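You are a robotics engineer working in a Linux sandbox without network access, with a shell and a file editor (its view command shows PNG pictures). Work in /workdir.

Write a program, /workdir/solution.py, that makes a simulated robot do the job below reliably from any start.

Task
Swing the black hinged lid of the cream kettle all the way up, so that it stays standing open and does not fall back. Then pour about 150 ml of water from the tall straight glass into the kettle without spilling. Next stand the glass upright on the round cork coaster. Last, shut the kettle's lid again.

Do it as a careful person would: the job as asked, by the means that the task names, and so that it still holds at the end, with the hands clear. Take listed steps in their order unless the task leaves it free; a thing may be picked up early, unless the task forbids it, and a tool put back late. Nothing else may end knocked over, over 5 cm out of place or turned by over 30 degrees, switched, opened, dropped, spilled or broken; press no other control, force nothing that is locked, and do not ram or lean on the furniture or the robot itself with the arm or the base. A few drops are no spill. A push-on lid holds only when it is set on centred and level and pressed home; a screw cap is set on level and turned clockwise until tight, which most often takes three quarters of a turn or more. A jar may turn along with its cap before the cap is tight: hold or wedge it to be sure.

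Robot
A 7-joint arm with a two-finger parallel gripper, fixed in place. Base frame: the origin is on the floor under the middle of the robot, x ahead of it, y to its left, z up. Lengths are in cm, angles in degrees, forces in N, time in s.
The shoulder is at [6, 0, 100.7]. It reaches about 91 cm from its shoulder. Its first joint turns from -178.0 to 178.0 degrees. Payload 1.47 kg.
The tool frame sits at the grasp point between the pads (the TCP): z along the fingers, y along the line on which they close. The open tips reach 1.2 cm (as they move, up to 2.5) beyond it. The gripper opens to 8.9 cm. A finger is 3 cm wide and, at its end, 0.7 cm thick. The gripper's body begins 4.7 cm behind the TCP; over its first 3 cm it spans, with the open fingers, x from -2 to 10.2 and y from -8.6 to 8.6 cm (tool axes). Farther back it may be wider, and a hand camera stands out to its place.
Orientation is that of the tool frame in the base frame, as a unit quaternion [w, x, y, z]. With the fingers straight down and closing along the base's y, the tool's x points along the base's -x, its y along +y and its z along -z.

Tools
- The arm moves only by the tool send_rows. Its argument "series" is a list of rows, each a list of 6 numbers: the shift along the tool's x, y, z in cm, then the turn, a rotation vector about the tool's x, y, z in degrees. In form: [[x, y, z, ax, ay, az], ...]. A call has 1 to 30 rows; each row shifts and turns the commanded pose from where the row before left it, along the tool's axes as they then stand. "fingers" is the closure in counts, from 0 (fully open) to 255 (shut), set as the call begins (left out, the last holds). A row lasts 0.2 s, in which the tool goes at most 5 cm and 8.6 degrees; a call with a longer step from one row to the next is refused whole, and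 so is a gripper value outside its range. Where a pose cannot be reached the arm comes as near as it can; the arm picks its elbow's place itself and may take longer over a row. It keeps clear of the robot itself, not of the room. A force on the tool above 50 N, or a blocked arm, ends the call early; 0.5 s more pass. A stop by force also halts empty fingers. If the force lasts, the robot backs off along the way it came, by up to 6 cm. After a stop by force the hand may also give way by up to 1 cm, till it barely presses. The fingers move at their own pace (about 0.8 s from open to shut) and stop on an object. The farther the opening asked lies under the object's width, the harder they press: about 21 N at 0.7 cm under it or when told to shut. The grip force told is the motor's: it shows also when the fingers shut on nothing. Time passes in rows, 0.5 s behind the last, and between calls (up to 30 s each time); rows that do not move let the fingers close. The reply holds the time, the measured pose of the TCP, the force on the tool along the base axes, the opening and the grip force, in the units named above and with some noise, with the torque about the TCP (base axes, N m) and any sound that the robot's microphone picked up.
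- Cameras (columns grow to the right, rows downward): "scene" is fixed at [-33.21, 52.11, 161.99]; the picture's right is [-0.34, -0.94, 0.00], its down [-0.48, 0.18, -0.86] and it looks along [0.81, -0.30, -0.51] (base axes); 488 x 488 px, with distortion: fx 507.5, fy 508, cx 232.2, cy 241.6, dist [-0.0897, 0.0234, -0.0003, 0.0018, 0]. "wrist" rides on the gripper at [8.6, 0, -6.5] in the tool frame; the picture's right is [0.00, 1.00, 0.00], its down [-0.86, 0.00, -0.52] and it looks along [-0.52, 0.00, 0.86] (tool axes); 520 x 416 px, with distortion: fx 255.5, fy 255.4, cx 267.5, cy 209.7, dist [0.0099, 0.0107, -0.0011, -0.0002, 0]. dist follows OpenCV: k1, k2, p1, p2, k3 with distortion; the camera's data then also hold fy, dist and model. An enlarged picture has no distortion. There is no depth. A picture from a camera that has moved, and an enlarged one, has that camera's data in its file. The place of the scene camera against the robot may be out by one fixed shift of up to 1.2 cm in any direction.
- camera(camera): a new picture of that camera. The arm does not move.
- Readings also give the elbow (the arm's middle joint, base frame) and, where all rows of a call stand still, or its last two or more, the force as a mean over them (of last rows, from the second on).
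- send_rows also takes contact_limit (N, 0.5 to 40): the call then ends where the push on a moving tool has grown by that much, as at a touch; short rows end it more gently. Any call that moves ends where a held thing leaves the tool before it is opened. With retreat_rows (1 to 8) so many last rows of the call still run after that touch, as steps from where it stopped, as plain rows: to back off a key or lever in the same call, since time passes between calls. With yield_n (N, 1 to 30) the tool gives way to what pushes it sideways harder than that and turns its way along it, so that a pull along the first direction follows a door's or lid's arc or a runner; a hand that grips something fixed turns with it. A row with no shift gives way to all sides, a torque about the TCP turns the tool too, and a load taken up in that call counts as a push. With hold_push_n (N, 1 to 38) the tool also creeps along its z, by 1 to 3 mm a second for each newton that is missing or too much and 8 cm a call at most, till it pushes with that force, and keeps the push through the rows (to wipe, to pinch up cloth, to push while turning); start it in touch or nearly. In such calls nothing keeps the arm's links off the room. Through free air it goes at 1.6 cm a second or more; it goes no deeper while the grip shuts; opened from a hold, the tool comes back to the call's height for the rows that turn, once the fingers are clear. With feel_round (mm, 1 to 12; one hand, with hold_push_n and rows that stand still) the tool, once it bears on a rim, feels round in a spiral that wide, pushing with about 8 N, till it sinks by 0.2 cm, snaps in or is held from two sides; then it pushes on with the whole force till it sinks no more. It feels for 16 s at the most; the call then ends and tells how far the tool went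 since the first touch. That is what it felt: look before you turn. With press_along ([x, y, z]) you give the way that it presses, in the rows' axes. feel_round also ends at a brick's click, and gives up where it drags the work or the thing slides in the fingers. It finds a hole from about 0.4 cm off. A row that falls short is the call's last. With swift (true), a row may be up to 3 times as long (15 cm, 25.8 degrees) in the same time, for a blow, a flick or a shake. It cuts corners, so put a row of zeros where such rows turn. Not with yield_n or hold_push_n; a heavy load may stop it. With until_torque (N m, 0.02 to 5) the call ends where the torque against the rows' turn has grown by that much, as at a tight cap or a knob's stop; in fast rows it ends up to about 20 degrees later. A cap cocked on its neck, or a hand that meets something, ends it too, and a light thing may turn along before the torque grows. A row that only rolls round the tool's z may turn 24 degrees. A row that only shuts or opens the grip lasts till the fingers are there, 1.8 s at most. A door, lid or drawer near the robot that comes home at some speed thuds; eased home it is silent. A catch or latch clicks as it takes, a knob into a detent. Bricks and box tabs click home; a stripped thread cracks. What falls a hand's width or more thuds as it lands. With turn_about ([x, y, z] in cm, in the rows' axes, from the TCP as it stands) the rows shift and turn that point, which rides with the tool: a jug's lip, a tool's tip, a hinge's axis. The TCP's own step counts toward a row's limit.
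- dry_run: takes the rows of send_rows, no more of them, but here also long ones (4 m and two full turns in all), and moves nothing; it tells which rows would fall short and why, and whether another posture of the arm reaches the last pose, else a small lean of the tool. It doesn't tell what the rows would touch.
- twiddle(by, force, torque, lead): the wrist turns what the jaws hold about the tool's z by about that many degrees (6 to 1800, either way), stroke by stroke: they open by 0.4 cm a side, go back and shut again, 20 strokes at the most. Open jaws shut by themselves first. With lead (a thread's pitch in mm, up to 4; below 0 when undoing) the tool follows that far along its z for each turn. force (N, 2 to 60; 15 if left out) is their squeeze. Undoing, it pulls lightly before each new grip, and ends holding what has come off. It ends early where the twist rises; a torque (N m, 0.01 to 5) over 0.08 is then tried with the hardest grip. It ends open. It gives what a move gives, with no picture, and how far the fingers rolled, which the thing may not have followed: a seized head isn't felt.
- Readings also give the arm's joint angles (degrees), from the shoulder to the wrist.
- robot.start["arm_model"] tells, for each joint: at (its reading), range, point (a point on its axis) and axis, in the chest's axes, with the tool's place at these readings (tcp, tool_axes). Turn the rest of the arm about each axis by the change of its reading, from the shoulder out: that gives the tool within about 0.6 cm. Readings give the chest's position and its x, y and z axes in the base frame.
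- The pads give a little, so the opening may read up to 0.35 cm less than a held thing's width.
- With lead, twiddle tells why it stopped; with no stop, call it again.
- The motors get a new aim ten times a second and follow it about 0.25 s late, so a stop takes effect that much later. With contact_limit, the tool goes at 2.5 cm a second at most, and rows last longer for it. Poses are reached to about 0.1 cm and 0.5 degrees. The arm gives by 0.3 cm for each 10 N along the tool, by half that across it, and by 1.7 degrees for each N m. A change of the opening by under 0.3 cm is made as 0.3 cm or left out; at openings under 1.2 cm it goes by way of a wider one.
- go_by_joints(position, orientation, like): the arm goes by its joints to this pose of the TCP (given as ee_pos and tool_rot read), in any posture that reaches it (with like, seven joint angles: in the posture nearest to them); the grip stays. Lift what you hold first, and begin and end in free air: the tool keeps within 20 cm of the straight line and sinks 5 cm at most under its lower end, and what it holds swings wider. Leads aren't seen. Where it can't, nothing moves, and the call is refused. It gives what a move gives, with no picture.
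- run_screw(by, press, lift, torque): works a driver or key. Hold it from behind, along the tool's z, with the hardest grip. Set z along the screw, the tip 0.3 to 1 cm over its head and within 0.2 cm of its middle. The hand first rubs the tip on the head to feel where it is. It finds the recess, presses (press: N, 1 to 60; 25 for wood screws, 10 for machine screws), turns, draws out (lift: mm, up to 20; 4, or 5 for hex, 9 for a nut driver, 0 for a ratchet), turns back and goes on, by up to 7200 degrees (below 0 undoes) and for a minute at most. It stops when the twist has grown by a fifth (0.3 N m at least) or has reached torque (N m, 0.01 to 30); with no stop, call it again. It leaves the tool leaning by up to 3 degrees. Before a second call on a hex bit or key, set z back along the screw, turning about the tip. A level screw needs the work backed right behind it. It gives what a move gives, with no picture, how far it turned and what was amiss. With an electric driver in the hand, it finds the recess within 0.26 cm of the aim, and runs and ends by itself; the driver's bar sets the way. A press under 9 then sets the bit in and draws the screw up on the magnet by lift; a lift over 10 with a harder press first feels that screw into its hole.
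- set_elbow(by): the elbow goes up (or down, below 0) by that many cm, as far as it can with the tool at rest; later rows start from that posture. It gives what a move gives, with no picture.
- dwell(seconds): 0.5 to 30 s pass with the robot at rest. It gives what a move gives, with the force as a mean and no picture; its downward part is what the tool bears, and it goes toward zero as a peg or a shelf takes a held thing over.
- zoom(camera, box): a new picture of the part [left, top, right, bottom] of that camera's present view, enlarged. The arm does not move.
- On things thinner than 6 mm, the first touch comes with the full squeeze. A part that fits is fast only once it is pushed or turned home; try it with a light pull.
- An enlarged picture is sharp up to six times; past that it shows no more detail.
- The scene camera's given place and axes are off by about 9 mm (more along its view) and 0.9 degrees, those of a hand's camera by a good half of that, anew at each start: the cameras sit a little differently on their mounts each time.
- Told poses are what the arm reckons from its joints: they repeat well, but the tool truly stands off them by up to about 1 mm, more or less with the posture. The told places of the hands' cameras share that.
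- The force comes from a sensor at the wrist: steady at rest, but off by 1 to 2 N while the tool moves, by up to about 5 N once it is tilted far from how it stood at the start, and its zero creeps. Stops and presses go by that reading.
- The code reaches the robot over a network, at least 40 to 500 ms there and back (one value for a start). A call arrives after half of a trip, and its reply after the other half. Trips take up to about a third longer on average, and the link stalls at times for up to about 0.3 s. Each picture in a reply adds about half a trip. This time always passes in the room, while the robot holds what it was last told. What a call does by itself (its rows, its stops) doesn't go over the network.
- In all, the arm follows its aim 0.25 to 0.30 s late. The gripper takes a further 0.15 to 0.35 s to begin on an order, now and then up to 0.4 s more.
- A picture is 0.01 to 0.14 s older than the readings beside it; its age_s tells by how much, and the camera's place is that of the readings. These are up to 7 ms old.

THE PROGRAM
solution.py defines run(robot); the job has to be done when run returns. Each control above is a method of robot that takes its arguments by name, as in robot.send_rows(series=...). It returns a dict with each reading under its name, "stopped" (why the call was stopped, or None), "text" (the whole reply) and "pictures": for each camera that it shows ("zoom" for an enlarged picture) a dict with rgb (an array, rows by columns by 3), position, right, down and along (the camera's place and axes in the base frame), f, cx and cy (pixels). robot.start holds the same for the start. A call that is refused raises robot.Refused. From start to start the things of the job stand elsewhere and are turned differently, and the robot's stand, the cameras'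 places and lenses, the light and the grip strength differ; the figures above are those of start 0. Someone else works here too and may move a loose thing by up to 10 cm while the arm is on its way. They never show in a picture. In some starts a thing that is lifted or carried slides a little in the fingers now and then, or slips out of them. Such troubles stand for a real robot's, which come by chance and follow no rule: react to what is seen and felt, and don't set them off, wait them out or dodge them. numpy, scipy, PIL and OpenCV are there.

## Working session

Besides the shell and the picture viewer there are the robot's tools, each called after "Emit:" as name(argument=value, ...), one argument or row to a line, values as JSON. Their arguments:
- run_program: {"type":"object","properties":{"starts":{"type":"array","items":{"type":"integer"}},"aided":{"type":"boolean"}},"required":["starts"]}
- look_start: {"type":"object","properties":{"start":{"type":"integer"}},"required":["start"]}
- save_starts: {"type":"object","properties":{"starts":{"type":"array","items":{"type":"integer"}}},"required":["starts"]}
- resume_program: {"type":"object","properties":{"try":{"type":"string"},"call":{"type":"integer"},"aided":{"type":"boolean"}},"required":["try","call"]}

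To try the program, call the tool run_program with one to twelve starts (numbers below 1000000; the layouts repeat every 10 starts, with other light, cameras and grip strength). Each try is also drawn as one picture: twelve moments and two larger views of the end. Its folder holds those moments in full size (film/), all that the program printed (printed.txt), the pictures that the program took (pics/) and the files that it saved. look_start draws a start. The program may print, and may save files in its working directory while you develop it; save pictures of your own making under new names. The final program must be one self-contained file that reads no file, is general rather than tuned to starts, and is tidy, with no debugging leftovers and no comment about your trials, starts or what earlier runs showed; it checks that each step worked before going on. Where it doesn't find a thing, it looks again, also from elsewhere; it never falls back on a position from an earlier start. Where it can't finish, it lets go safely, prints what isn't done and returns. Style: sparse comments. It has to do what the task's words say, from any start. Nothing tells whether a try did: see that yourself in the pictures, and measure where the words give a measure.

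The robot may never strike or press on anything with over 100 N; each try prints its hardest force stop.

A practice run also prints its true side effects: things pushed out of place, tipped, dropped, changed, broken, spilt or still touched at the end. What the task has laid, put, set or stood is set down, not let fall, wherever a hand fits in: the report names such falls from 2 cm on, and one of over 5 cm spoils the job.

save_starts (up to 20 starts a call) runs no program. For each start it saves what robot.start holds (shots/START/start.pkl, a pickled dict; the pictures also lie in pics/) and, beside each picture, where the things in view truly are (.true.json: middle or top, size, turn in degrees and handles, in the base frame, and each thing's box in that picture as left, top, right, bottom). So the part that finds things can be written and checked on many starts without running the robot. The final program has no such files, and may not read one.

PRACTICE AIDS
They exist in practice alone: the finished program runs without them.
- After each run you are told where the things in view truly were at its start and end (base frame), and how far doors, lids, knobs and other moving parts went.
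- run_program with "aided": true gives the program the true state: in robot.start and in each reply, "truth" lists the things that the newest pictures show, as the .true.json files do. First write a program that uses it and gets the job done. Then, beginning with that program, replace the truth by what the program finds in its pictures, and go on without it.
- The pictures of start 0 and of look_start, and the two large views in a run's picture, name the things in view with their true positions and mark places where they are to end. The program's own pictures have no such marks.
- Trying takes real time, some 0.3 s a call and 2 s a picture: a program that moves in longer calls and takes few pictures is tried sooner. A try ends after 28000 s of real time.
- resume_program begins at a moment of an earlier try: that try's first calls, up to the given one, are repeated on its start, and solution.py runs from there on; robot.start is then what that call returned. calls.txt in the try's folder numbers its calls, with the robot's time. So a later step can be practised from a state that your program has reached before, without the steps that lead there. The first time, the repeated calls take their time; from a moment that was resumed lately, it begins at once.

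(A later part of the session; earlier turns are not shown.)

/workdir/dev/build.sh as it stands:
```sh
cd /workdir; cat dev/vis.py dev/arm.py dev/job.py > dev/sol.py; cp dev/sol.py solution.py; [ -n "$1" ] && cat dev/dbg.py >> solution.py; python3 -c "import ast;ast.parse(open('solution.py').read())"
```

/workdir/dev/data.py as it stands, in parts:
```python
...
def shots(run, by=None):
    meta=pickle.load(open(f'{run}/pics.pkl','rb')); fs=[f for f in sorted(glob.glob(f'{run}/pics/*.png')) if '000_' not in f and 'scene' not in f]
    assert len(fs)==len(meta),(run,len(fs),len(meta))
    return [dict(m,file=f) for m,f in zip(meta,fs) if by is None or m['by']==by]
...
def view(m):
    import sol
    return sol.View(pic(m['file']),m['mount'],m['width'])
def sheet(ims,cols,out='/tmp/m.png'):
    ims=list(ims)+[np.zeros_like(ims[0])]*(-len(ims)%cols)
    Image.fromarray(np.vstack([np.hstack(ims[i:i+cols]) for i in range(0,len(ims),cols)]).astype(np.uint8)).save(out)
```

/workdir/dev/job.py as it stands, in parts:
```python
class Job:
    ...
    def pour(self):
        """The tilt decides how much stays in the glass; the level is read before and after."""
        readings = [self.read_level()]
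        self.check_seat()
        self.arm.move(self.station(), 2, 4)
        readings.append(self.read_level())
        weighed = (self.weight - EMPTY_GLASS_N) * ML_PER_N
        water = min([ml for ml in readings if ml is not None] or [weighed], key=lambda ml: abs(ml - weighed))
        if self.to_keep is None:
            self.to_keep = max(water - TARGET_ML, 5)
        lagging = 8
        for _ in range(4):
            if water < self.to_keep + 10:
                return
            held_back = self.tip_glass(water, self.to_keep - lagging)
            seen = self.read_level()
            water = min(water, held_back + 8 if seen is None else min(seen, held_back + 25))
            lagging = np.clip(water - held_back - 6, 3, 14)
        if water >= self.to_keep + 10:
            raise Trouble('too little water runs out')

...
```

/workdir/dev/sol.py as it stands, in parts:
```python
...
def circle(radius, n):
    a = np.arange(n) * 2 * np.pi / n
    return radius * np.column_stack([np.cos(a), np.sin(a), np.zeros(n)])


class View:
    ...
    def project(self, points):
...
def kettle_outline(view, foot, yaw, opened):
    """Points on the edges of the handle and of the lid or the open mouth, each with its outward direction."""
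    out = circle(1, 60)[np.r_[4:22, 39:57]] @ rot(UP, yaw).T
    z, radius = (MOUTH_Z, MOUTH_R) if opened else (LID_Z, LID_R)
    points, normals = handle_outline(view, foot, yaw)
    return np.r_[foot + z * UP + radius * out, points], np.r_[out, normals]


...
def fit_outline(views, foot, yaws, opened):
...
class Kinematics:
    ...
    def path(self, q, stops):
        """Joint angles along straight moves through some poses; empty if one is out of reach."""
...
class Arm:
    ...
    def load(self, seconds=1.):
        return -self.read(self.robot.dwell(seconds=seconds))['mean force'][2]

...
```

View /tmp/m.png

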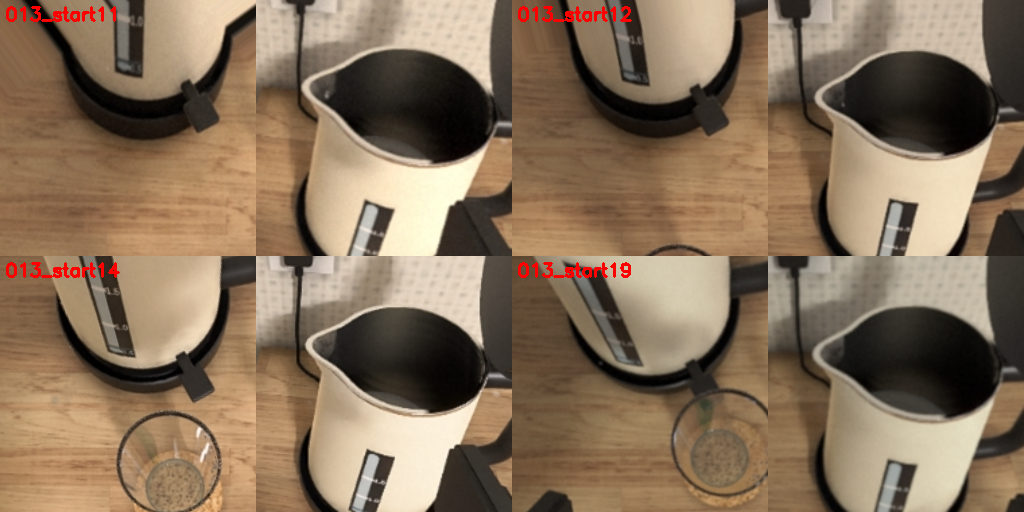

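```bash
cd /workdir; sed -i 's/lagging = 8/lagging = 5/; s/held_back + 8 if seen/held_back + 4 if seen/' dev/job.py; sh dev/build.sh dbg
```

```text
(no output)
```

Emit:
run_program(
  starts=[20,21,22,23,24,25,26,27,28,29,133,247],
)

```text
start 20: the program ran to its end; ended at 183 s after 97 calls; force stops 0; side effects: none; picture: runs/014_start20/film.png
truly, at the start (base frame, cm): kettle lid middle [54.0, 44.8, 112.5], turned to -0.0 degrees (shut 0.0, open 82.0); tall glass middle [36.7, 38.4, 98.5], turned 17.0 degrees; kettle middle [56.0, 42.8, 102.4], turned -45.0 degrees; coaster top [22.8, 31.3, 91.6], turned 143.0 degrees; sponge middle [44.4, 11.9, 92.6]; used goblet middle [56.1, 21.4, 99.5], turned -135.0 degrees
truly, at the end (base frame, cm): kettle lid middle [54.1, 44.6, 112.5], turned to -0.0 degrees (shut 0.0, open 82.0); tall glass middle [22.9, 31.0, 99.1], turned 38.0 degrees; kettle middle [56.0, 42.6, 102.4], turned -45.0 degrees; coaster top [22.8, 31.3, 91.6], turned 143.0 degrees; kettle switch middle [51.0, 34.1, 94.8], turned to 0.0 degrees (shut 0.0, open 14.0); used goblet middle [56.1, 21.4, 99.5], turned -135.0 degrees; kettle base middle [53.8, 45.0, 92.1], turned -45.0 degrees; coaster middle [22.8, 31.3, 91.3], turned 143.0 degrees; kettle base plug middle [59.2, 66.3, 110.0], turned -45.0 degrees; sponge middle [44.4, 11.9, 92.6]; kettle base cord middle [58.3, 62.0, 95.6]; top sink unit drawer middle [45.6, 28.8, 77.9], slid to 0.0 (shut 0.0, open 47.5)
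truly, parts that move: kettle lid turns from 0 (shut) to 82 (open) degrees: -0 at the start, -0 to 82 on the way, -0 at the end; kettle switch turns from 0 (shut) to 14 (open) degrees: 0 at the start, 0 to 0 on the way, 0 at the end; top sink unit drawer slides from 0 (shut) to 475 (open) mm: 0 at the start, 0 to 0 on the way, 0 at the end; tap spout turns from 0 (shut) to 60 (open) degrees: 0 at the start, 0 to 0 on the way, 0 at the end; second sink unit drawer slides from 0 (shut) to 475 (open) mm: 0 at the start, 0 to 0 on the way, 0 at the end
208 208 62 <click>

start 21: the program ran to its end; ended at 371 s after 200 calls; force stops 0; side effects: none; picture: runs/014_start21/film.png
truly, at the start (base frame, cm): kettle lid middle [54.0, 51.8, 112.5], turned to -0.0 degrees (shut 0.0, open 82.0); tall glass middle [35.1, 38.9, 98.5], turned -60.0 degrees; kettle middle [56.0, 49.8, 102.4], turned -45.0 degrees; coaster top [25.8, 27.8, 91.6], turned -50.0 degrees; coaster middle [25.8, 27.8, 91.3], turned -50.0 degrees; used goblet middle [56.1, 28.5, 99.5], turned -135.0 degrees; sponge middle [44.4, 19.0, 92.6]
truly, at the end (base frame, cm): kettle lid middle [54.1, 51.8, 112.5], turned to -0.0 degrees (shut 0.0, open 82.0); tall glass middle [25.5, 27.5, 99.1], turned -46.0 degrees; kettle middle [56.1, 49.8, 102.4], turned -44.0 degrees; kettle switch middle [51.1, 41.2, 94.8], turned to 0.0 degrees (shut 0.0, open 14.0); used goblet middle [56.1, 28.5, 99.5], turned -135.0 degrees; kettle base middle [53.7, 52.1, 92.1], turned -45.0 degrees; kettle base plug middle [59.2, 73.4, 110.0], turned -45.0 degrees; coaster middle [25.8, 27.8, 91.3], turned -50.0 degrees; kettle base cord middle [58.3, 69.1, 95.6]; top sink unit drawer middle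 [45.6, 35.9, 77.9], slid to 0.0 (shut 0.0, open 47.5)
truly, parts that move: kettle lid turns from 0 (shut) to 82 (open) degrees: -0 at the start, -0 to 82 on the way, -0 at the end; kettle switch turns from 0 (shut) to 14 (open) degrees: 0 at the start, 0 to 0 on the way, 0 at the end; top sink unit drawer slides from 0 (shut) to 475 (open) mm: 0 at the start, 0 to 0 on the way, 0 at the end; second sink unit drawer slides from 0 (shut) to 475 (open) mm: 0 at the start, 0 to 0 on the way, 0 at the end; tap spout turns from 0 (shut) to 60 (open) degrees: 0 at the start, 0 to 0 on the way, 0 at the end
224 226 !the kettle is not where it was! 224 225 !the kettle is not where it was! 223 223 72 <click>

start 22: the program ran to its end; ended at 196 s after 97 calls; force stops 0; side effects: none; picture: runs/014_start22/film.png
truly, at the start (base frame, cm): kettle lid middle [69.9, -6.6, 112.5], turned to -0.0 degrees (shut 0.0, open 82.0); tall glass middle [48.3, 4.3, 98.5], turned -55.0 degrees; kettle middle [69.8, -9.4, 102.4], turned -90.0 degrees; coaster top [40.1, -9.8, 91.6], turned -70.0 degrees; sponge middle [39.8, -23.0, 92.6]
truly, at the end (base frame, cm): kettle lid middle [69.9, -6.6, 112.5], turned to -0.0 degrees (shut 0.0, open 82.0); tall glass middle [40.2, -9.4, 99.1], turned -66.0 degrees; kettle middle [69.8, -9.4, 102.4], turned -90.0 degrees; coaster top [40.1, -9.8, 91.6], turned -70.0 degrees; kettle switch middle [60.2, -11.8, 94.8], turned to 0.0 degrees (shut 0.0, open 14.0); used goblet middle [54.8, -24.5, 99.5], turned 180.0 degrees; kettle base middle [69.8, -6.2, 92.1], turned -90.0 degrees; coaster middle [40.1, -9.8, 91.3], turned -70.0 degrees; kettle base plug middle [88.8, 5.0, 110.0], turned -90.0 degrees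; sponge middle [39.8, -23.0, 92.6]; kettle base cord middle [85.1, 2.6, 95.6]; top sink unit drawer middle [52.6, -11.9, 77.9], slid to 0.0 (shut 0.0, open 47.5)
truly, parts that move: kettle lid turns from 0 (shut) to 82 (open) degrees: -0 at the start, -0 to 82 on the way, -0 at the end; kettle switch turns from 0 (shut) to 14 (open) degrees: 0 at the start, 0 to 0 on the way, 0 at the end; top sink unit drawer slides from 0 (shut) to 475 (open) mm: 0 at the start, 0 to 0 on the way, 0 at the end; second sink unit drawer slides from 0 (shut) to 475 (open) mm: 0 at the start, 0 to 0 on the way, 0 at the end
205 207 59 <click>

start 23: the program ran to its end; ended at 223 s after 98 calls; force stops 0; side effects: none; picture: runs/014_start23/film.png
truly, at the start (base frame, cm): kettle lid middle [54.0, 44.8, 112.5], turned to -0.0 degrees (shut 0.0, open 82.0); tall glass middle [43.9, 29.9, 98.5], turned -151.0 degrees; kettle middle [56.0, 42.7, 102.4], turned -45.0 degrees; coaster top [22.0, 23.8, 91.6], turned -22.0 degrees; coaster middle [22.0, 23.8, 91.3], turned -22.0 degrees
truly, at the end (base frame, cm): kettle lid middle [54.1, 44.7, 112.5], turned to -0.0 degrees (shut 0.0, open 82.0); tall glass middle [21.8, 24.0, 99.1], turned -122.0 degrees; kettle middle [56.0, 42.7, 102.4], turned -45.0 degrees; coaster top [22.0, 23.8, 91.6], turned -22.0 degrees; kettle switch middle [50.9, 34.2, 94.8], turned to 0.0 degrees (shut 0.0, open 14.0); used goblet middle [56.1, 21.4, 99.5], turned -135.0 degrees; kettle base middle [53.8, 45.0, 92.1], turned -45.0 degrees; kettle base plug middle [59.3, 66.3, 110.0], turned -45.0 degrees; coaster middle [22.0, 23.8, 91.3], turned -22.0 degrees; sponge middle [44.4, 11.9, 92.6]; kettle base cord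 middle [58.3, 62.0, 95.6]
truly, parts that move: kettle lid turns from 0 (shut) to 82 (open) degrees: -0 at the start, -0 to 81.8 on the way, -0 at the end; kettle switch turns from 0 (shut) to 14 (open) degrees: 0 at the start, 0 to 0 on the way, 0 at the end; top sink unit drawer slides from 0 (shut) to 475 (open) mm: 0 at the start, 0 to 0 on the way, 0 at the end
209 209 58 <click>

start 24: the program ran to its end; ended at 12 s after 27 calls; force stops 0; side effects: none; picture: runs/014_start24/film.png
truly, at the start (base frame, cm): kettle lid middle [6.6, 64.9, 112.5], turned to -0.0 degrees (shut 0.0, open 82.0); tall glass middle [-1.1, 42.6, 98.5], turned 94.0 degrees; kettle middle [9.4, 64.8, 102.4], turned 0.0 degrees; coaster top [9.8, 44.7, 91.6], turned 84.0 degrees; sponge middle [23.0, 34.8, 92.6]; used goblet middle [24.5, 49.8, 99.5], turned -90.0 degrees
truly, at the end (base frame, cm): kettle lid middle [6.6, 64.9, 112.5], turned to -0.0 degrees (shut 0.0, open 82.0); tall glass middle [-1.1, 42.6, 98.5], turned 94.0 degrees; kettle middle [9.4, 64.8, 102.4], turned 0.0 degrees; coaster top [9.8, 44.7, 91.6], turned 84.0 degrees; used goblet middle [24.5, 49.8, 99.5], turned -90.0 degrees; kettle switch middle [11.8, 55.1, 94.8], turned to 0.0 degrees (shut 0.0, open 14.0); coaster middle [9.8, 44.7, 91.3], turned 84.0 degrees; sponge middle [23.0, 34.8, 92.6]
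truly, parts that move: kettle lid turns from 0 (shut) to 82 (open) degrees: -0 at the start, -0 to -0 on the way, -0 at the end; kettle switch turns from 0 (shut) to 14 (open) degrees: 0 at the start, 0 to 0 on the way, 0 at the end
Not done: open the lid, pour the water, stand the glass on the coaster, shut the lid (the arm finds no way)
!the arm finds no way! !the arm finds no way! !the arm finds no way! !the arm finds no way! !the arm finds no way! !the arm finds no way! !the arm finds no way! !the arm finds no way!

start 25: the program ran to its end; ended at 202 s after 97 calls; force stops 0; side effects: none; picture: runs/014_start25/film.png
truly, at the start (base frame, cm): kettle lid middle [54.0, 44.8, 112.5], turned to -0.0 degrees (shut 0.0, open 82.0); tall glass middle [33.7, 34.7, 98.5], turned -44.0 degrees; kettle middle [56.0, 42.8, 102.4], turned -45.0 degrees; coaster top [38.5, 24.3, 91.6], turned 36.0 degrees
truly, at the end (base frame, cm): kettle lid middle [54.0, 44.7, 112.5], turned to -0.0 degrees (shut 0.0, open 82.0); tall glass middle [38.3, 24.3, 99.1], turned -58.0 degrees; kettle middle [55.9, 42.7, 102.4], turned -45.0 degrees; kettle switch middle [50.8, 34.2, 94.8], turned to 0.0 degrees (shut 0.0, open 14.0); used goblet middle [56.1, 21.4, 99.5], turned -135.0 degrees; coaster middle [38.5, 24.3, 91.3], turned 36.0 degrees; kettle base middle [53.7, 45.0, 92.1], turned -45.0 degrees; kettle base plug middle [59.2, 66.3, 110.0], turned -45.0 degrees; kettle base cord middle [58.3, 62.0, 95.6]; top sink unit drawer middle [45.6, 28.8, 77.9], slid to 0.0 (shut 0.0, open 47.5)
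truly, parts that move: kettle lid turns from 0 (shut) to 82 (open) degrees: -0 at the start, -0 to 81.9 on the way, -0 at the end; kettle switch turns from 0 (shut) to 14 (open) degrees: 0 at the start, 0 to 0 on the way, 0 at the end; top sink unit drawer slides from 0 (shut) to 475 (open) mm: 0 at the start, 0 to 0 on the way, 0 at the end; second sink unit drawer slides from 0 (shut) to 475 (open) mm: 0 at the start, 0 to 0 on the way, 0 at the end; tap spout turns from 0 (shut) to 60 (open) degrees: 0 at the start, 0 to 0 on the way, 0 at the end
224 221 74 <click>

start 26: the program ran to its end; ended at 206 s after 97 calls; force stops 0; side effects: none; picture: runs/014_start26/film.png
truly, at the start (base frame, cm): kettle lid middle [54.0, 51.8, 112.5], turned to -0.0 degrees (shut 0.0, open 82.0); tall glass middle [31.3, 50.6, 98.5], turned 134.0 degrees; kettle middle [56.0, 49.8, 102.4], turned -45.0 degrees; coaster top [35.1, 37.0, 91.6], turned 82.0 degrees
truly, at the end (base frame, cm): kettle lid middle [54.1, 51.8, 112.5], turned to -0.0 degrees (shut 0.0, open 82.0); tall glass middle [35.1, 36.7, 99.1], turned 122.0 degrees; kettle middle [56.1, 49.8, 102.4], turned -44.0 degrees; kettle switch middle [51.1, 41.2, 94.8], turned to 0.0 degrees (shut 0.0, open 14.0); coaster middle [35.1, 37.0, 91.3], turned 82.0 degrees; used goblet middle [56.1, 28.5, 99.5], turned -135.0 degrees; kettle base middle [53.8, 52.1, 92.1], turned -45.0 degrees; kettle base plug middle [59.3, 73.4, 110.0], turned -45.0 degrees; sponge middle [44.4, 19.0, 92.6]; kettle base cord middle [58.3, 69.1, 95.6]
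truly, parts that move: kettle lid turns from 0 (shut) to 82 (open) degrees: -0 at the start, -0 to 81.9 on the way, -0 at the end; kettle switch turns from 0 (shut) to 14 (open) degrees: 0 at the start, 0 to 0 on the way, 0 at the end; tap spout turns from 0 (shut) to 60 (open) degrees: 0 at the start, 0 to 0 on the way, 0 at the end
200 204 46 <click>

start 27: the program ran to its end; ended at 195 s after 98 calls; force stops 0; side effects: none; picture: runs/014_start27/film.png
truly, at the start (base frame, cm): kettle lid middle [57.6, 41.2, 112.5], turned to -0.0 degrees (shut 0.0, open 82.0); tall glass middle [30.9, 36.6, 98.5], turned 67.0 degrees; kettle middle [59.5, 39.2, 102.4], turned -45.0 degrees; coaster top [45.9, 24.0, 91.6], turned 126.0 degrees
truly, at the end (base frame, cm): kettle lid middle [57.6, 41.2, 112.5], turned to -0.0 degrees (shut 0.0, open 82.0); tall glass middle [45.6, 24.3, 99.1], turned 43.0 degrees; kettle middle [59.6, 39.2, 102.4], turned -44.0 degrees; kettle switch middle [54.6, 30.6, 94.8], turned to 0.0 degrees (shut 0.0, open 14.0); coaster middle [45.9, 24.0, 91.3], turned 126.0 degrees; used goblet middle [59.6, 17.9, 99.5], turned -135.0 degrees; kettle base middle [57.3, 41.5, 92.1], turned -45.0 degrees; kettle base plug middle [62.8, 62.8, 110.0], turned -45.0 degrees; sponge middle [47.9, 8.4, 92.6]; kettle base cord middle [61.8, 58.5, 95.6]
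truly, parts that move: kettle lid turns from 0 (shut) to 82 (open) degrees: -0 at the start, -0 to 81.9 on the way, -0 at the end; kettle switch turns from 0 (shut) to 14 (open) degrees: 0 at the start, 0 to 0 on the way, 0 at the end
217 218 73 <click>

start 28: the program ran to its end; ended at 210 s after 97 calls; force stops 0; side effects: none; picture: runs/014_start28/film.png
truly, at the start (base frame, cm): kettle lid middle [57.6, 48.3, 112.5], turned to -0.0 degrees (shut 0.0, open 82.0); tall glass middle [25.5, 26.3, 98.5], turned -58.0 degrees; kettle middle [59.5, 46.3, 102.4], turned -45.0 degrees; coaster top [37.9, 34.1, 91.6], turned 109.0 degrees
truly, at the end (base frame, cm): kettle lid middle [57.5, 48.3, 112.5], turned to -0.0 degrees (shut 0.0, open 82.0); tall glass middle [37.4, 34.0, 99.1], turned -84.0 degrees; kettle middle [59.5, 46.3, 102.4], turned -45.0 degrees; kettle switch middle [54.4, 37.7, 94.8], turned to 0.0 degrees (shut 0.0, open 14.0); coaster middle [37.9, 34.1, 91.3], turned 109.0 degrees; used goblet middle [59.6, 25.0, 99.5], turned -135.0 degrees; kettle base middle [57.3, 48.5, 92.1], turned -45.0 degrees; kettle base plug middle [62.8, 69.9, 110.0], turned -45.0 degrees; sponge middle [47.9, 15.4, 92.6]; kettle base cord middle [61.8, 65.5, 95.6]
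truly, parts that move: kettle lid turns from 0 (shut) to 82 (open) degrees: -0 at the start, -0 to 81.9 on the way, -0 at the end; kettle switch turns from 0 (shut) to 14 (open) degrees: 0 at the start, 0 to 0 on the way, 0 at the end; top sink unit drawer slides from 0 (shut) to 475 (open) mm: 0 at the start, 0 to 0 on the way, 0 at the end; second sink unit drawer slides from 0 (shut) to 475 (open) mm: 0 at the start, 0 to 0 on the way, 0 at the end; tap spout turns from 0 (shut) to 60 (open) degrees: 0 at the start, 0 to 0 on the way, 0 at the end
226 225 82 <click>

start 29: the program ran to its end; ended at 212 s after 96 calls; force stops 0; side effects: none; picture: runs/014_start29/film.png
truly, at the start (base frame, cm): kettle lid middle [57.6, 41.2, 112.5], turned to -0.0 degrees (shut 0.0, open 82.0); tall glass middle [28.6, 17.3, 98.5], turned -151.0 degrees; kettle middle [59.5, 39.2, 102.4], turned -45.0 degrees; coaster top [51.0, 24.5, 91.6], turned 39.0 degrees
truly, at the end (base frame, cm): kettle lid middle [57.6, 41.2, 112.5], turned to -0.0 degrees (shut 0.0, open 82.0); tall glass middle [50.6, 24.8, 99.1], turned 150.0 degrees; kettle middle [59.5, 39.2, 102.4], turned -45.0 degrees; coaster top [51.0, 24.6, 91.6], turned 39.0 degrees; kettle switch middle [54.4, 30.7, 94.8], turned to 0.0 degrees (shut 0.0, open 14.0); used goblet middle [59.6, 17.9, 99.5], turned -135.0 degrees; coaster middle [51.0, 24.6, 91.3], turned 39.0 degrees; kettle base middle [57.3, 41.4, 92.1], turned -45.0 degrees; kettle base plug middle [62.8, 62.8, 110.0], turned -45.0 degrees; sponge middle [47.9, 8.4, 92.6]; kettle base cord middle [61.8, 58.5, 95.6]
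truly, parts that move: kettle lid turns from 0 (shut) to 82 (open) degrees: -0 at the start, -0 to 82 on the way, -0 at the end; kettle switch turns from 0 (shut) to 14 (open) degrees: 0 at the start, 0 to 0 on the way, 0 at the end; top sink unit drawer slides from 0 (shut) to 475 (open) mm: 0 at the start, 0 to 0 on the way, 0 at the end; second sink unit drawer slides from 0 (shut) to 475 (open) mm: 0 at the start, 0 to 0 on the way, 0 at the end; tap spout turns from 0 (shut) to 60 (open) degrees: 0 at the start, 0 to 0 on the way, 0 at the end
206 209 56 <click>

start 133: the program ran to its end; ended at 190 s after 98 calls; force stops 0; side effects: none; picture: runs/014_start133/film.png
truly, at the start (base frame, cm): kettle lid middle [54.0, 44.8, 112.5], turned to -0.0 degrees (shut 0.0, open 82.0); tall glass middle [43.9, 29.9, 98.5], turned -151.0 degrees; kettle middle [56.0, 42.8, 102.4], turned -45.0 degrees; coaster top [22.0, 23.8, 91.6], turned -22.0 degrees
truly, at the end (base frame, cm): kettle lid middle [54.0, 44.8, 112.5], turned to -0.0 degrees (shut 0.0, open 82.0); tall glass middle [21.5, 24.0, 99.1], turned -122.0 degrees; kettle middle [55.9, 42.7, 102.4], turned -45.0 degrees; kettle switch middle [50.8, 34.2, 94.8], turned to 0.0 degrees (shut 0.0, open 14.0); used goblet middle [56.1, 21.4, 99.5], turned -135.0 degrees; kettle base middle [53.7, 45.0, 92.1], turned -45.0 degrees; kettle base plug middle [59.2, 66.3, 110.0], turned -45.0 degrees; coaster middle [22.0, 23.8, 91.3], turned -22.0 degrees; sponge middle [44.4, 11.9, 92.6]; kettle base cord middle [58.3, 62.0, 95.6]; top sink unit drawer middle [45.6, 28.8, 77.9], slid to 0.0 (shut 0.0, open 47.5)
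truly, parts that move: kettle lid turns from 0 (shut) to 82 (open) degrees: -0 at the start, -0 to 81.9 on the way, -0 at the end; kettle switch turns from 0 (shut) to 14 (open) degrees: 0 at the start, 0 to 0 on the way, 0 at the end; top sink unit drawer slides from 0 (shut) to 475 (open) mm: 0 at the start, 0 to 0 on the way, 0 at the end; second sink unit drawer slides from 0 (shut) to 475 (open) mm: 0 at the start, 0 to 0 on the way, 0 at the end
218 218 67 <click>

start 247: the program ran to its end; ended at 189 s after 98 calls; force stops 0; side effects: none; picture: runs/014_start247/film.png
truly, at the start (base frame, cm): kettle lid middle [57.6, 41.2, 112.5], turned to -0.0 degrees (shut 0.0, open 82.0); tall glass middle [30.9, 36.6, 98.5], turned 67.0 degrees; kettle middle [59.5, 39.2, 102.4], turned -45.0 degrees; coaster top [45.9, 24.0, 91.6], turned 126.0 degrees
truly, at the end (base frame, cm): kettle lid middle [57.6, 41.2, 112.5], turned to -0.0 degrees (shut 0.0, open 82.0); tall glass middle [45.5, 24.1, 99.1], turned 43.0 degrees; kettle middle [59.6, 39.2, 102.4], turned -44.0 degrees; kettle switch middle [54.5, 30.7, 94.8], turned to 0.0 degrees (shut 0.0, open 14.0); coaster middle [45.9, 24.0, 91.3], turned 126.0 degrees; used goblet middle [59.6, 17.9, 99.5], turned -135.0 degrees; kettle base middle [57.3, 41.5, 92.1], turned -45.0 degrees; kettle base plug middle [62.8, 62.8, 110.0], turned -45.0 degrees; sponge middle [47.9, 8.4, 92.6]; kettle base cord middle [61.8, 58.5, 95.6]
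truly, parts that move: kettle lid turns from 0 (shut) to 82 (open) degrees: -0 at the start, -0 to 81.9 on the way, -0 at the end; kettle switch turns from 0 (shut) to 14 (open) degrees: 0 at the start, 0 to 0 on the way, 0 at the end; tap spout turns from 0 (shut) to 60 (open) degrees: 0 at the start, 0 to 0 on the way, 0 at the end
217 215 65 <click>
```

```bash
cd /workdir; head -12 runs/014_start24/log.txt | cut -c1-150; head -14 runs/014_start24/calls.txt; grep -B1 -A1 -E 'fit_kettle\] 1' runs/014_start21/log.txt | grep -A3 -B1 -E 'held' | cut -c1-100; for r in runs/014*; do grep -A2 'PIC.*tip_glass' $r/log.txt | grep fit_k | awk '{printf "%s ", $NF}'; done; python3 - <<'E'
import sys; sys.path.insert(0,'dev')
from data import *
import cv2
from sol import *
ims=[]
for m in shots('runs/014_start21','tip_glass'):
    v=view(m); im=cv2.resize(v.rgb,None,fx=2,fy=2).astype(np.uint8); p,n=kettle_outline(v,m['kettle'],m['yaw'],True)
    for u in v.project(p): cv2.circle(im,tuple(int(round(2*a+.5)) for a in u),1,(255,0,0),-1)
    ims.append(im[60:560,480:1000])
    for o in (0,1): f=fit_outline([v],m['kettle'],[m['yaw']],o); print(o,f[0]-m['kettle'],round(f[1]-m['yaw']),round(f[2],2))
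sheet(ims,3)
E
```

```text
[by_joints] [ 87. -37.   0. 115.   0.  52.  -0.] [ -99.   12.   51.  -43. -128. -133.  148.] 7.80 
PIC 1 spot_kettle
[fit_kettle] 1 [ 5.94 65.33 91.  ] 360.67 0.79
TROUBLE the arm finds no way
TROUBLE the arm finds no way
TROUBLE the arm finds no way
TROUBLE the arm finds no way
TROUBLE the arm finds no way
TROUBLE the arm finds no way
TROUBLE the arm finds no way
TROUBLE the arm finds no way
1 2.2 s go_by_joints
2 7.8 s go_by_joints
3 7.9 s camera
--
[find_held_rim] [-0.04  0.08 -0.03]
[fit_kettle] 1 [53.23 51.12 90.98] 321.19 0.69
TROUBLE the kettle is not where it was
--
--
--
[find_held_rim] [ 0.04  0.23 -0.  ]
[fit_kettle] 1 [53.05 51.1  91.15] 321.30 0.70
TROUBLE the kettle is not where it was
--
--
--
[find_held_rim] [ 0.09  0.23 -0.02]
[fit_kettle] 1 [54.06 52.05 90.96] 316.32 0.71
[lid_stands] True
--
0.60 0.89 0.69 0.70 0.71 0.70 0.48 0.79 0.89 0.62 0.82 0.71 0.80 0 [-0.47 -0.99  0.  ] 5 0.69
1 [ 0.08 -0.27  0.  ] 0 0.65
0 [-0.66 -0.82  0.  ] 5 0.7
1 [-0.19 -0.02  0.  ] 0 0.69
0 [-0.46 -0.63  0.  ] 5 0.67
1 [0.23 0.07 0.  ] 1 0.71
```

View /tmp/m.png

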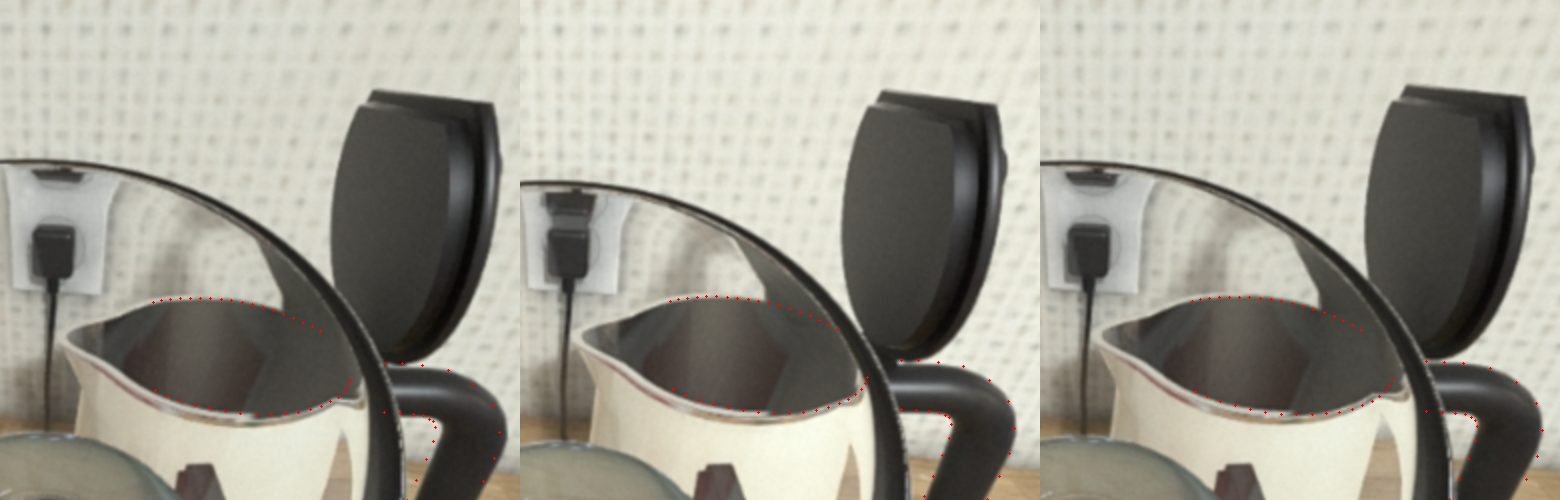

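Emit:
save_starts(
  starts=[14,24,34,44,54,64,20,21,22,32,42,28,29,1004,50002,999998],
)

```text
shots/14: start.pkl, pics/000_scene.true.json, pics/000_wrist.true.json
shots/24: start.pkl, pics/000_scene.true.json, pics/000_wrist.true.json
shots/34: start.pkl, pics/000_scene.true.json, pics/000_wrist.true.json
shots/44: start.pkl, pics/000_scene.true.json, pics/000_wrist.true.json
shots/54: start.pkl, pics/000_scene.true.json, pics/000_wrist.true.json
shots/64: start.pkl, pics/000_scene.true.json, pics/000_wrist.true.json
shots/20: start.pkl, pics/000_scene.true.json, pics/000_wrist.true.json
shots/21: start.pkl, pics/000_scene.true.json, pics/000_wrist.true.json
shots/22: start.pkl, pics/000_scene.true.json, pics/000_wrist.true.json
shots/32: start.pkl, pics/000_scene.true.json, pics/000_wrist.true.json
shots/42: start.pkl, pics/000_scene.true.json, pics/000_wrist.true.json
shots/28: start.pkl, pics/000_scene.true.json, pics/000_wrist.true.json
shots/29: start.pkl, pics/000_scene.true.json, pics/000_wrist.true.json
shots/1004: start.pkl, pics/000_scene.true.json, pics/000_wrist.true.json
shots/50002: start.pkl, pics/000_scene.true.json, pics/000_wrist.true.json
shots/999998: start.pkl, pics/000_scene.true.json, pics/000_wrist.true.json
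```

```bash
cd /workdir; python3 - <<'E'
import pickle,glob,numpy as np
for s in sorted([int(p.split('/')[1]) for p in glob.glob('shots/*/start.pkl')],key=lambda s:(s%10,s)):
    st=pickle.load(open(f'shots/{s}/start.pkl','rb')); print(s,np.round(st['joint angles']).astype(int),np.round(st['ee_pos']),np.round(st['tool_rot'],2),np.round(st['elbow']), np.round(st['pictures']['scene']['position']))
E
for r in runs/011* runs/013* runs/014*; do echo -n "${r:5} "; grep -E '^\[by_joints\] \[[^]]*\] \[' $r/log.txt | python3 -c "
import sys,re
print([ (i,max(abs(float(x)) for x in re.findall(r'-?\d+\.',l.split(']')[2]))) for i,l in enumerate(sys.stdin)])" | tr -d '\n'; echo; done | awk '{gsub(/\([0-9]+, [0-9]\.0\),? ?/,""); print}' | grep '('
```

```text
0 [ 26  29 126  53 -36 139 -54] [  3.  32. 133.] [-0. -0.  1.  0.] [ 14.   9. 128.] [-33.  52. 162.]
10 [  79  -22  -31   67  -15  131 -141] [ 31.   9. 133.] [ 0.  0.  1. -0.] [  7.  -7. 130.] [-24.  43. 170.]
20 [  71  -20  -28   67  -12  130 -143] [ 30.  10. 133.] [ 0.  0.  1. -0.] [  7.  -6. 130.] [-28.  56. 158.]
1 [ 20  26 125  54 -33 137 -57] [  4.  32. 133.] [0. 0. 1. 0.] [ 14.   8. 128.] [ 82.  12. 179.]
11 [  78  -21  -31   67  -14  131 -141] [ 31.  10. 133.] [0. 0. 1. 0.] [  7.  -7. 130.] [-12.  53. 179.]
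21 [  42    1    4   49    0  130 -134] [ 30.  25. 133.] [0. 0. 1. 0.] [ 10.   4. 130.] [-10.  39. 183.]
2 [  78  -21  -30   67  -14  131 -140] [ 30.  11. 133.] [0. 0. 1. 0.] [  7.  -7. 130.] [ 55. -69. 163.]
12 [-42 -17  12  67   4 129 152] [ 30. -10. 133.] [0. 0. 1. 0.] [  4.   3. 130.] [ 15.  56. 209.]
22 [-45 -14  -1  66   0 128 134] [ 25. -20. 133.] [0. 0. 1. 0.] [  4.   1. 130.] [  8. -56. 166.]
32 [-109  -34   37   64   31  139  128] [ 31.  -6. 133.] [0. 0. 1. 0.] [ 13.  11. 127.] [ 60. -72. 159.]
42 [-29 -15  -8  66  -3 128 141] [ 26. -18. 133.] [ 0.  0.  1. -0.] [  4.   0. 130.] [ 74.  39. 177.]
50002 [  88  -32  -37   65  -28  138 -146] [ 32.  -1. 133.] [ 0.  0.  1. -0.] [  9. -12. 128.] [ 72.  32. 183.]
3 [123  -7 -26  58  -4 128 -85] [  5.  32. 133.] [ 0. -0.  1.  0.] [  7.   2. 130.] [ 88.  13. 176.]
13 [  84  -24  -34   66  -18  132 -140] [ 31.   8. 133.] [0. 0. 1. 0.] [  8.  -8. 129.] [ 47. -35. 172.]
4 [  59  -33  -17  100  -10  112 -140] [ 30.  12. 123.] [0. 0. 1. 0.] [  1. -11. 128.] [-31.  68. 177.]
14 [  76  -37  -25  100  -16  114 -131] [ 30.  12. 123.] [0. 0. 1. 0.] [  5. -14. 127.] [-37.  62. 175.]
24 [  40  -14    6   65    2  128 -133] [ 24.  21. 133.] [-0.  0.  1. -0.] [  4.  -1. 130.] [ 61.  11. 163.]
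34 [  51  -13    4   64    1  128 -124] [ 22.  24. 133.] [-0. -0.  1.  0.] [  5.  -1. 130.] [-38.  40. 177.]
44 [  52  -32  -14  100   -8  111 -143] [ 30.  12. 123.] [ 0. -0.  1.  0.] [ -0. -10. 128.] [ 60.  -2. 161.]
54 [  57  -12    4   64    1  128 -119] [ 19.  25. 133.] [0. 0. 1. 0.] [  5.  -1. 131.] [-43.  45. 175.]
64 [ 96  -6  -4  58  -1 128 -88] [  5.  32. 133.] [ 0.  0.  1. -0.] [  6.   2. 130.] [-34.  63. 180.]
1004 [127  -7 -28  58  -4 129 -84] [  5.  32. 133.] [-0.  0.  1.  0.] [  7.   2. 130.] [ 62.  14. 162.]
5 [  80  -24  -34   67  -18  132 -144] [ 31.   6. 133.] [0. 0. 1. 0.] [  8.  -9. 129.] [ -5.  33. 181.]
15 [  71   -9    4   61    1  128 -105] [ 13.  29. 133.] [ 0. -0.  1. -0.] [  6.   0. 130.] [ 44. -20. 176.]
6 [  62  -12    0   63    0  128 -118] [ 19.  26. 133.] [ 0. -0.  1.  0.] [  6.  -1. 131.] [ -5.  66. 177.]
16 [ 39  36 133  51 -49 146 -44] [  2.  32. 133.] [0. 0. 1. 0.] [ 14.  12. 127.] [ 88.  24. 177.]
7 [  74    7   -4   42    1  132 -110] [ 18.  35. 133.] [ 0. -0.  1.  0.] [  9.   8. 129.] [ 52. -28. 168.]
17 [  54  -13    1   64    0  128 -125] [ 22.  23. 133.] [ 0. -0.  1.  0.] [  5.  -1. 130.] [ -0.  55. 178.]
8 [  61  -11    4   63    1  128 -114] [ 18.  27. 133.] [0. 0. 1. 0.] [  5.  -0. 130.] [ -9.  50. 181.]
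18 [  76  -22  -31   67  -15  131 -143] [ 31.   8. 133.] [0. 0. 1. 0.] [  7.  -7. 130.] [ -5.  47. 184.]
28 [  59   -3   11   46    1  136 -109] [ 15.  28. 136.] [-0.  0.  1.  0.] [  7.   4. 130.] [  1.  64. 183.]
999998 [  62  -11    5   62    1  128 -112] [ 16.  28. 133.] [ 0. -0.  1.  0.] [  5.  -0. 131.] [ 78. -28. 160.]
9 [  84  -27  -36   66  -22  134 -144] [ 32.   4. 133.] [ 0.  0.  1. -0.] [  8. -10. 129.] [ -7.  42. 181.]
19 [  38    0    0   51    0  129 -142] [ 33.  21. 133.] [-0. -0.  1.  0.] [ 10.   3. 130.] [ 58. -38. 171.]
29 [  44  -14    3   65    1  128 -133] [ 24.  21. 133.] [ 0. -0.  1.  0.] [  4.  -1. 130.] [ -9.  72. 156.]
011_start10 [(0, 24.0), ]
011_start16 [(1, 11.0)]
013_start11 [(0, 26.0), ]
013_start12 [(0, 48.0)]
014_start133 [(0, 150.0), ]
014_start20 [(0, 27.0), ]
014_start21 [(0, 150.0), ]
014_start22 [(0, 146.0)]
014_start23 [(0, 149.0), ]
014_start24 [(0, 148.0)]
014_start247 [(0, 148.0)]
014_start25 [(0, 151.0), ]
014_start26 [(1, 10.0)]
014_start27 [(0, 148.0)]
014_start28 [(0, 149.0), ]
014_start29 [(0, 149.0)]
```

```bash
cd /workdir/dev; ls; wc -l vis.py arm.py job.py dbg.py; cat arm.py
```

```text
arm.py
b1.py
base.py
build.sh
data.py
dbg.py
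e1.py
e2.py
e3.py
e4.py
e5.py
e6.py
job.py
job_v1.py
kin.py
mk_resume.py
mont.py
mounts008.pkl
sol.py
t1.py
t10.py
t11.py
t12.py
t13.py
t14.py
t15.py
t16.py
t17.py
t18.py
t19.py
t2.py
t20.py
t21.py
t22.py
t23.py
t24.py
t25.py
t3.py
t4.py
t5.py
t6.py
t7.py
t8.py
t9.py
vis.py
wet.py
  396 vis.py
  164 arm.py
  442 job.py
   58 dbg.py
 1060 total


class Trouble(Exception):
    pass


def heading(az):
    return np.array([np.cos(np.radians(az)), np.sin(np.radians(az)), 0.])


def bearing(point):
    return float(np.degrees(np.arctan2(point[1] - SHOULDER[1], point[0] - SHOULDER[0])))


def apart(a, b):
    return float(np.linalg.norm((a - b)[:2]))


def rot(axis, degrees):
    return turn(axis * np.radians(degrees))


def aim(az, pitch):
    """Tool axes: fingers along a compass heading, pitched down, with the camera on top."""
    level = np.column_stack([UP, np.cross(heading(az), UP), heading(az)])
    return rot(-level[:, 1], pitch) @ level


def counts(opening):
    return int(np.interp(opening, [0, 1.89, 3.67, 5.39, 7.21, OPEN], [255, 200, 150, 100, 50, 0]))


def eased(n):
    t = np.arange(1, n + 1) / n
    return t * t * (3 - 2 * t)


def between(a, b, step=3.5, angle=7.):
    """Poses from a to b, starting and ending gently, at most step cm and angle degrees apart."""
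    spin = Rot.from_matrix(a[1].T @ b[1]).as_rotvec()
    n = int(1.5 * max(np.linalg.norm(b[0] - a[0]) / step, np.degrees(np.linalg.norm(spin)) / angle)) + 1
    return [(a[0] + (b[0] - a[0]) * s, a[1] @ turn(spin * s)) for s in eased(n)]


class Kinematics:
    def __init__(self, start):
        model = start['arm_model']
        chest, origin = np.array(start['chest axes'], float).T, np.array(start['chest position'], float)
        self.zero = np.array(model['at'], float)
        self.low, self.high = np.array(model['range'], float).T
        self.points = np.array(model['point']) @ chest.T + origin
        self.axes = np.array(model['axis']) @ chest.T
        self.tool = chest @ model['tcp'] + origin, chest @ np.array(model['tool_axes']).T

    def forward(self, q):
        R, t, points, axes = np.eye(3), np.zeros(3), np.empty((7, 3)), np.empty((7, 3))
        for i, angle in enumerate(q - self.zero):
            points[i], axes[i] = R @ self.points[i] + t, R @ self.axes[i]
            R = R @ rot(self.axes[i], angle)
            t = points[i] - R @ self.points[i]
        return R @ self.tool[0] + t, R @ self.tool[1], points, axes

    def solve(self, pose, q, settle=0):
        """Joint angles for a pose by small steps from q, or None; the spare freedom keeps the elbow upright."""
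        q = np.array(q, float)
        for i in range(settle + 15):
            p, R, points, axes = self.forward(q)
            error = np.r_[(pose[0] - p) / 30, cv2.Rodrigues(pose[1] @ R.T)[0].ravel()]
            if i >= settle and np.abs(error).max() < 3e-3:
                return q
            J = np.vstack([np.cross(axes, p - points).T / 30, axes.T])
            inverse = J.T @ np.linalg.inv(J @ J.T + 1e-3 * np.eye(6))
            pull = -q * [0, 0, .5, 0, 0, 0, 0] * (i < settle)
            dq = np.degrees(inverse @ error) + pull - inverse @ J @ pull
            q = np.clip(q + dq / max(1, np.abs(dq).max() / 20), self.low + 2, self.high - 2)
        return None

    def clearance(self, q, things, top):
        """Least gap from hand and forearm to the worktop and to upright cylinders (x, y, radius, top)."""
        p, R, points, axes = self.forward(q)
        forearm = [[*points[4] - back * axes[4], 5] for back in range(0, 36, 7)]
        balls = np.r_[np.c_[p + HAND[:, :3] @ R.T, HAND[:, 3]], forearm]
        things = np.array(things)
        beside = np.linalg.norm(balls[:, None, :2] - things[:, :2], axis=2) - things[:, 2]
        gaps = np.hypot(np.maximum(beside, 0), np.maximum(balls[:, 2:3] - things[:, 3], 0))
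        return (np.minimum(gaps.min(1), balls[:, 2] - top) - balls[:, 3]).min()

    def path(self, q, stops):
        """Joint angles along straight moves through some poses; empty if one is out of reach."""
        path = [q]
        for pose in stops:
            for step in between(self.forward(path[-1])[:2], pose, 6, 15):
                path.append(self.solve(step, path[-1]))
                if path[-1] is None:
                    return []
        return path

    def margin(self, path, things, top):
        return min((min(self.clearance(q, things, top), np.minimum(q - self.low, self.high - q).min() / 3 + 1)
                    for q in path), default=-np.inf)


class Arm:
    def __init__(self, robot):
        self.robot, self.kin = robot, Kinematics(robot.start)
        self.read(robot.start)

    def read(self, reply):
        w, x, y, z = reply['tool_rot']
        self.p, self.R = np.array(reply['ee_pos'], float), Rot.from_quat([x, y, z, w]).as_matrix()
        self.q, self.width = np.array(reply['joint angles'], float), reply['width']
        return reply

    def rows(self, poses):
        poses = [(self.p, self.R)] + poses
        return [[*map(float, R.T @ (to - p)), *map(float, Rot.from_matrix(R.T @ Q).as_rotvec(degrees=True))]
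                for (p, R), (to, Q) in zip(poses, poses[1:])]

    def reaches(self, stops):
        return 'every row is in reach' in self.robot.dry_run(series=self.rows(stops))['text']

    def follow(self, poses, **options):
        """Runs through the poses; False if the arm was stopped or fell short."""
        for i in range(0, len(poses), 30):
            part = poses[i:i + 30]
            reply = self.read(self.robot.send_rows(series=self.rows(part), **options))
            if reply['stopped'] or np.linalg.norm(self.p - part[-1][0]) > 1.2:
                return False
        return True

    def move(self, pose, step=3.5, angle=7., **options):
        if not self.follow(between((self.p, self.R), pose, step, angle), **options):
            raise Trouble('the arm was stopped on its way')

    def grip(self, opening):
        self.read(self.robot.send_rows(series=[[0.] * 6] * 5, fingers=counts(opening)))
        return self.width

    def load(self, seconds=1.):
        return -self.read(self.robot.dwell(seconds=seconds))['mean force'][2]

    def posture(self, pose):
        """Joint angles with the elbow up and the wrist untwisted, or None."""
        return self.kin.solve(pose, [bearing(pose[0] - 25 * pose[1][:, 2]), 10, 0, 100, 0, 0, 0], 30)

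    def travel(self, pose):
        q = self.posture(pose)
        if q is None:
            raise Trouble('a place to look from is out of reach')
        self.by_joints(q)

    def by_joints(self, goal, stride=70):
        """Goes to these joint angles in strides short enough to keep the arm on the direct way."""
        for q in np.linspace(self.q, goal, int(np.abs(goal - self.q).max() / stride) + 2)[1:]:
            p, R = self.kin.forward(q)[:2]
            x, y, z, w = map(float, Rot.from_matrix(R).as_quat())
            try:
                reply = self.robot.go_by_joints(position=p.tolist(), orientation=[w, x, y, z], like=q.tolist())
            except self.robot.Refused:
                if stride < 20:
                    raise Trouble('the arm finds no way')
                return self.by_joints(goal, stride / 2)
            if self.read(reply)['stopped']:
                raise Trouble('the arm was stopped on its way')
```

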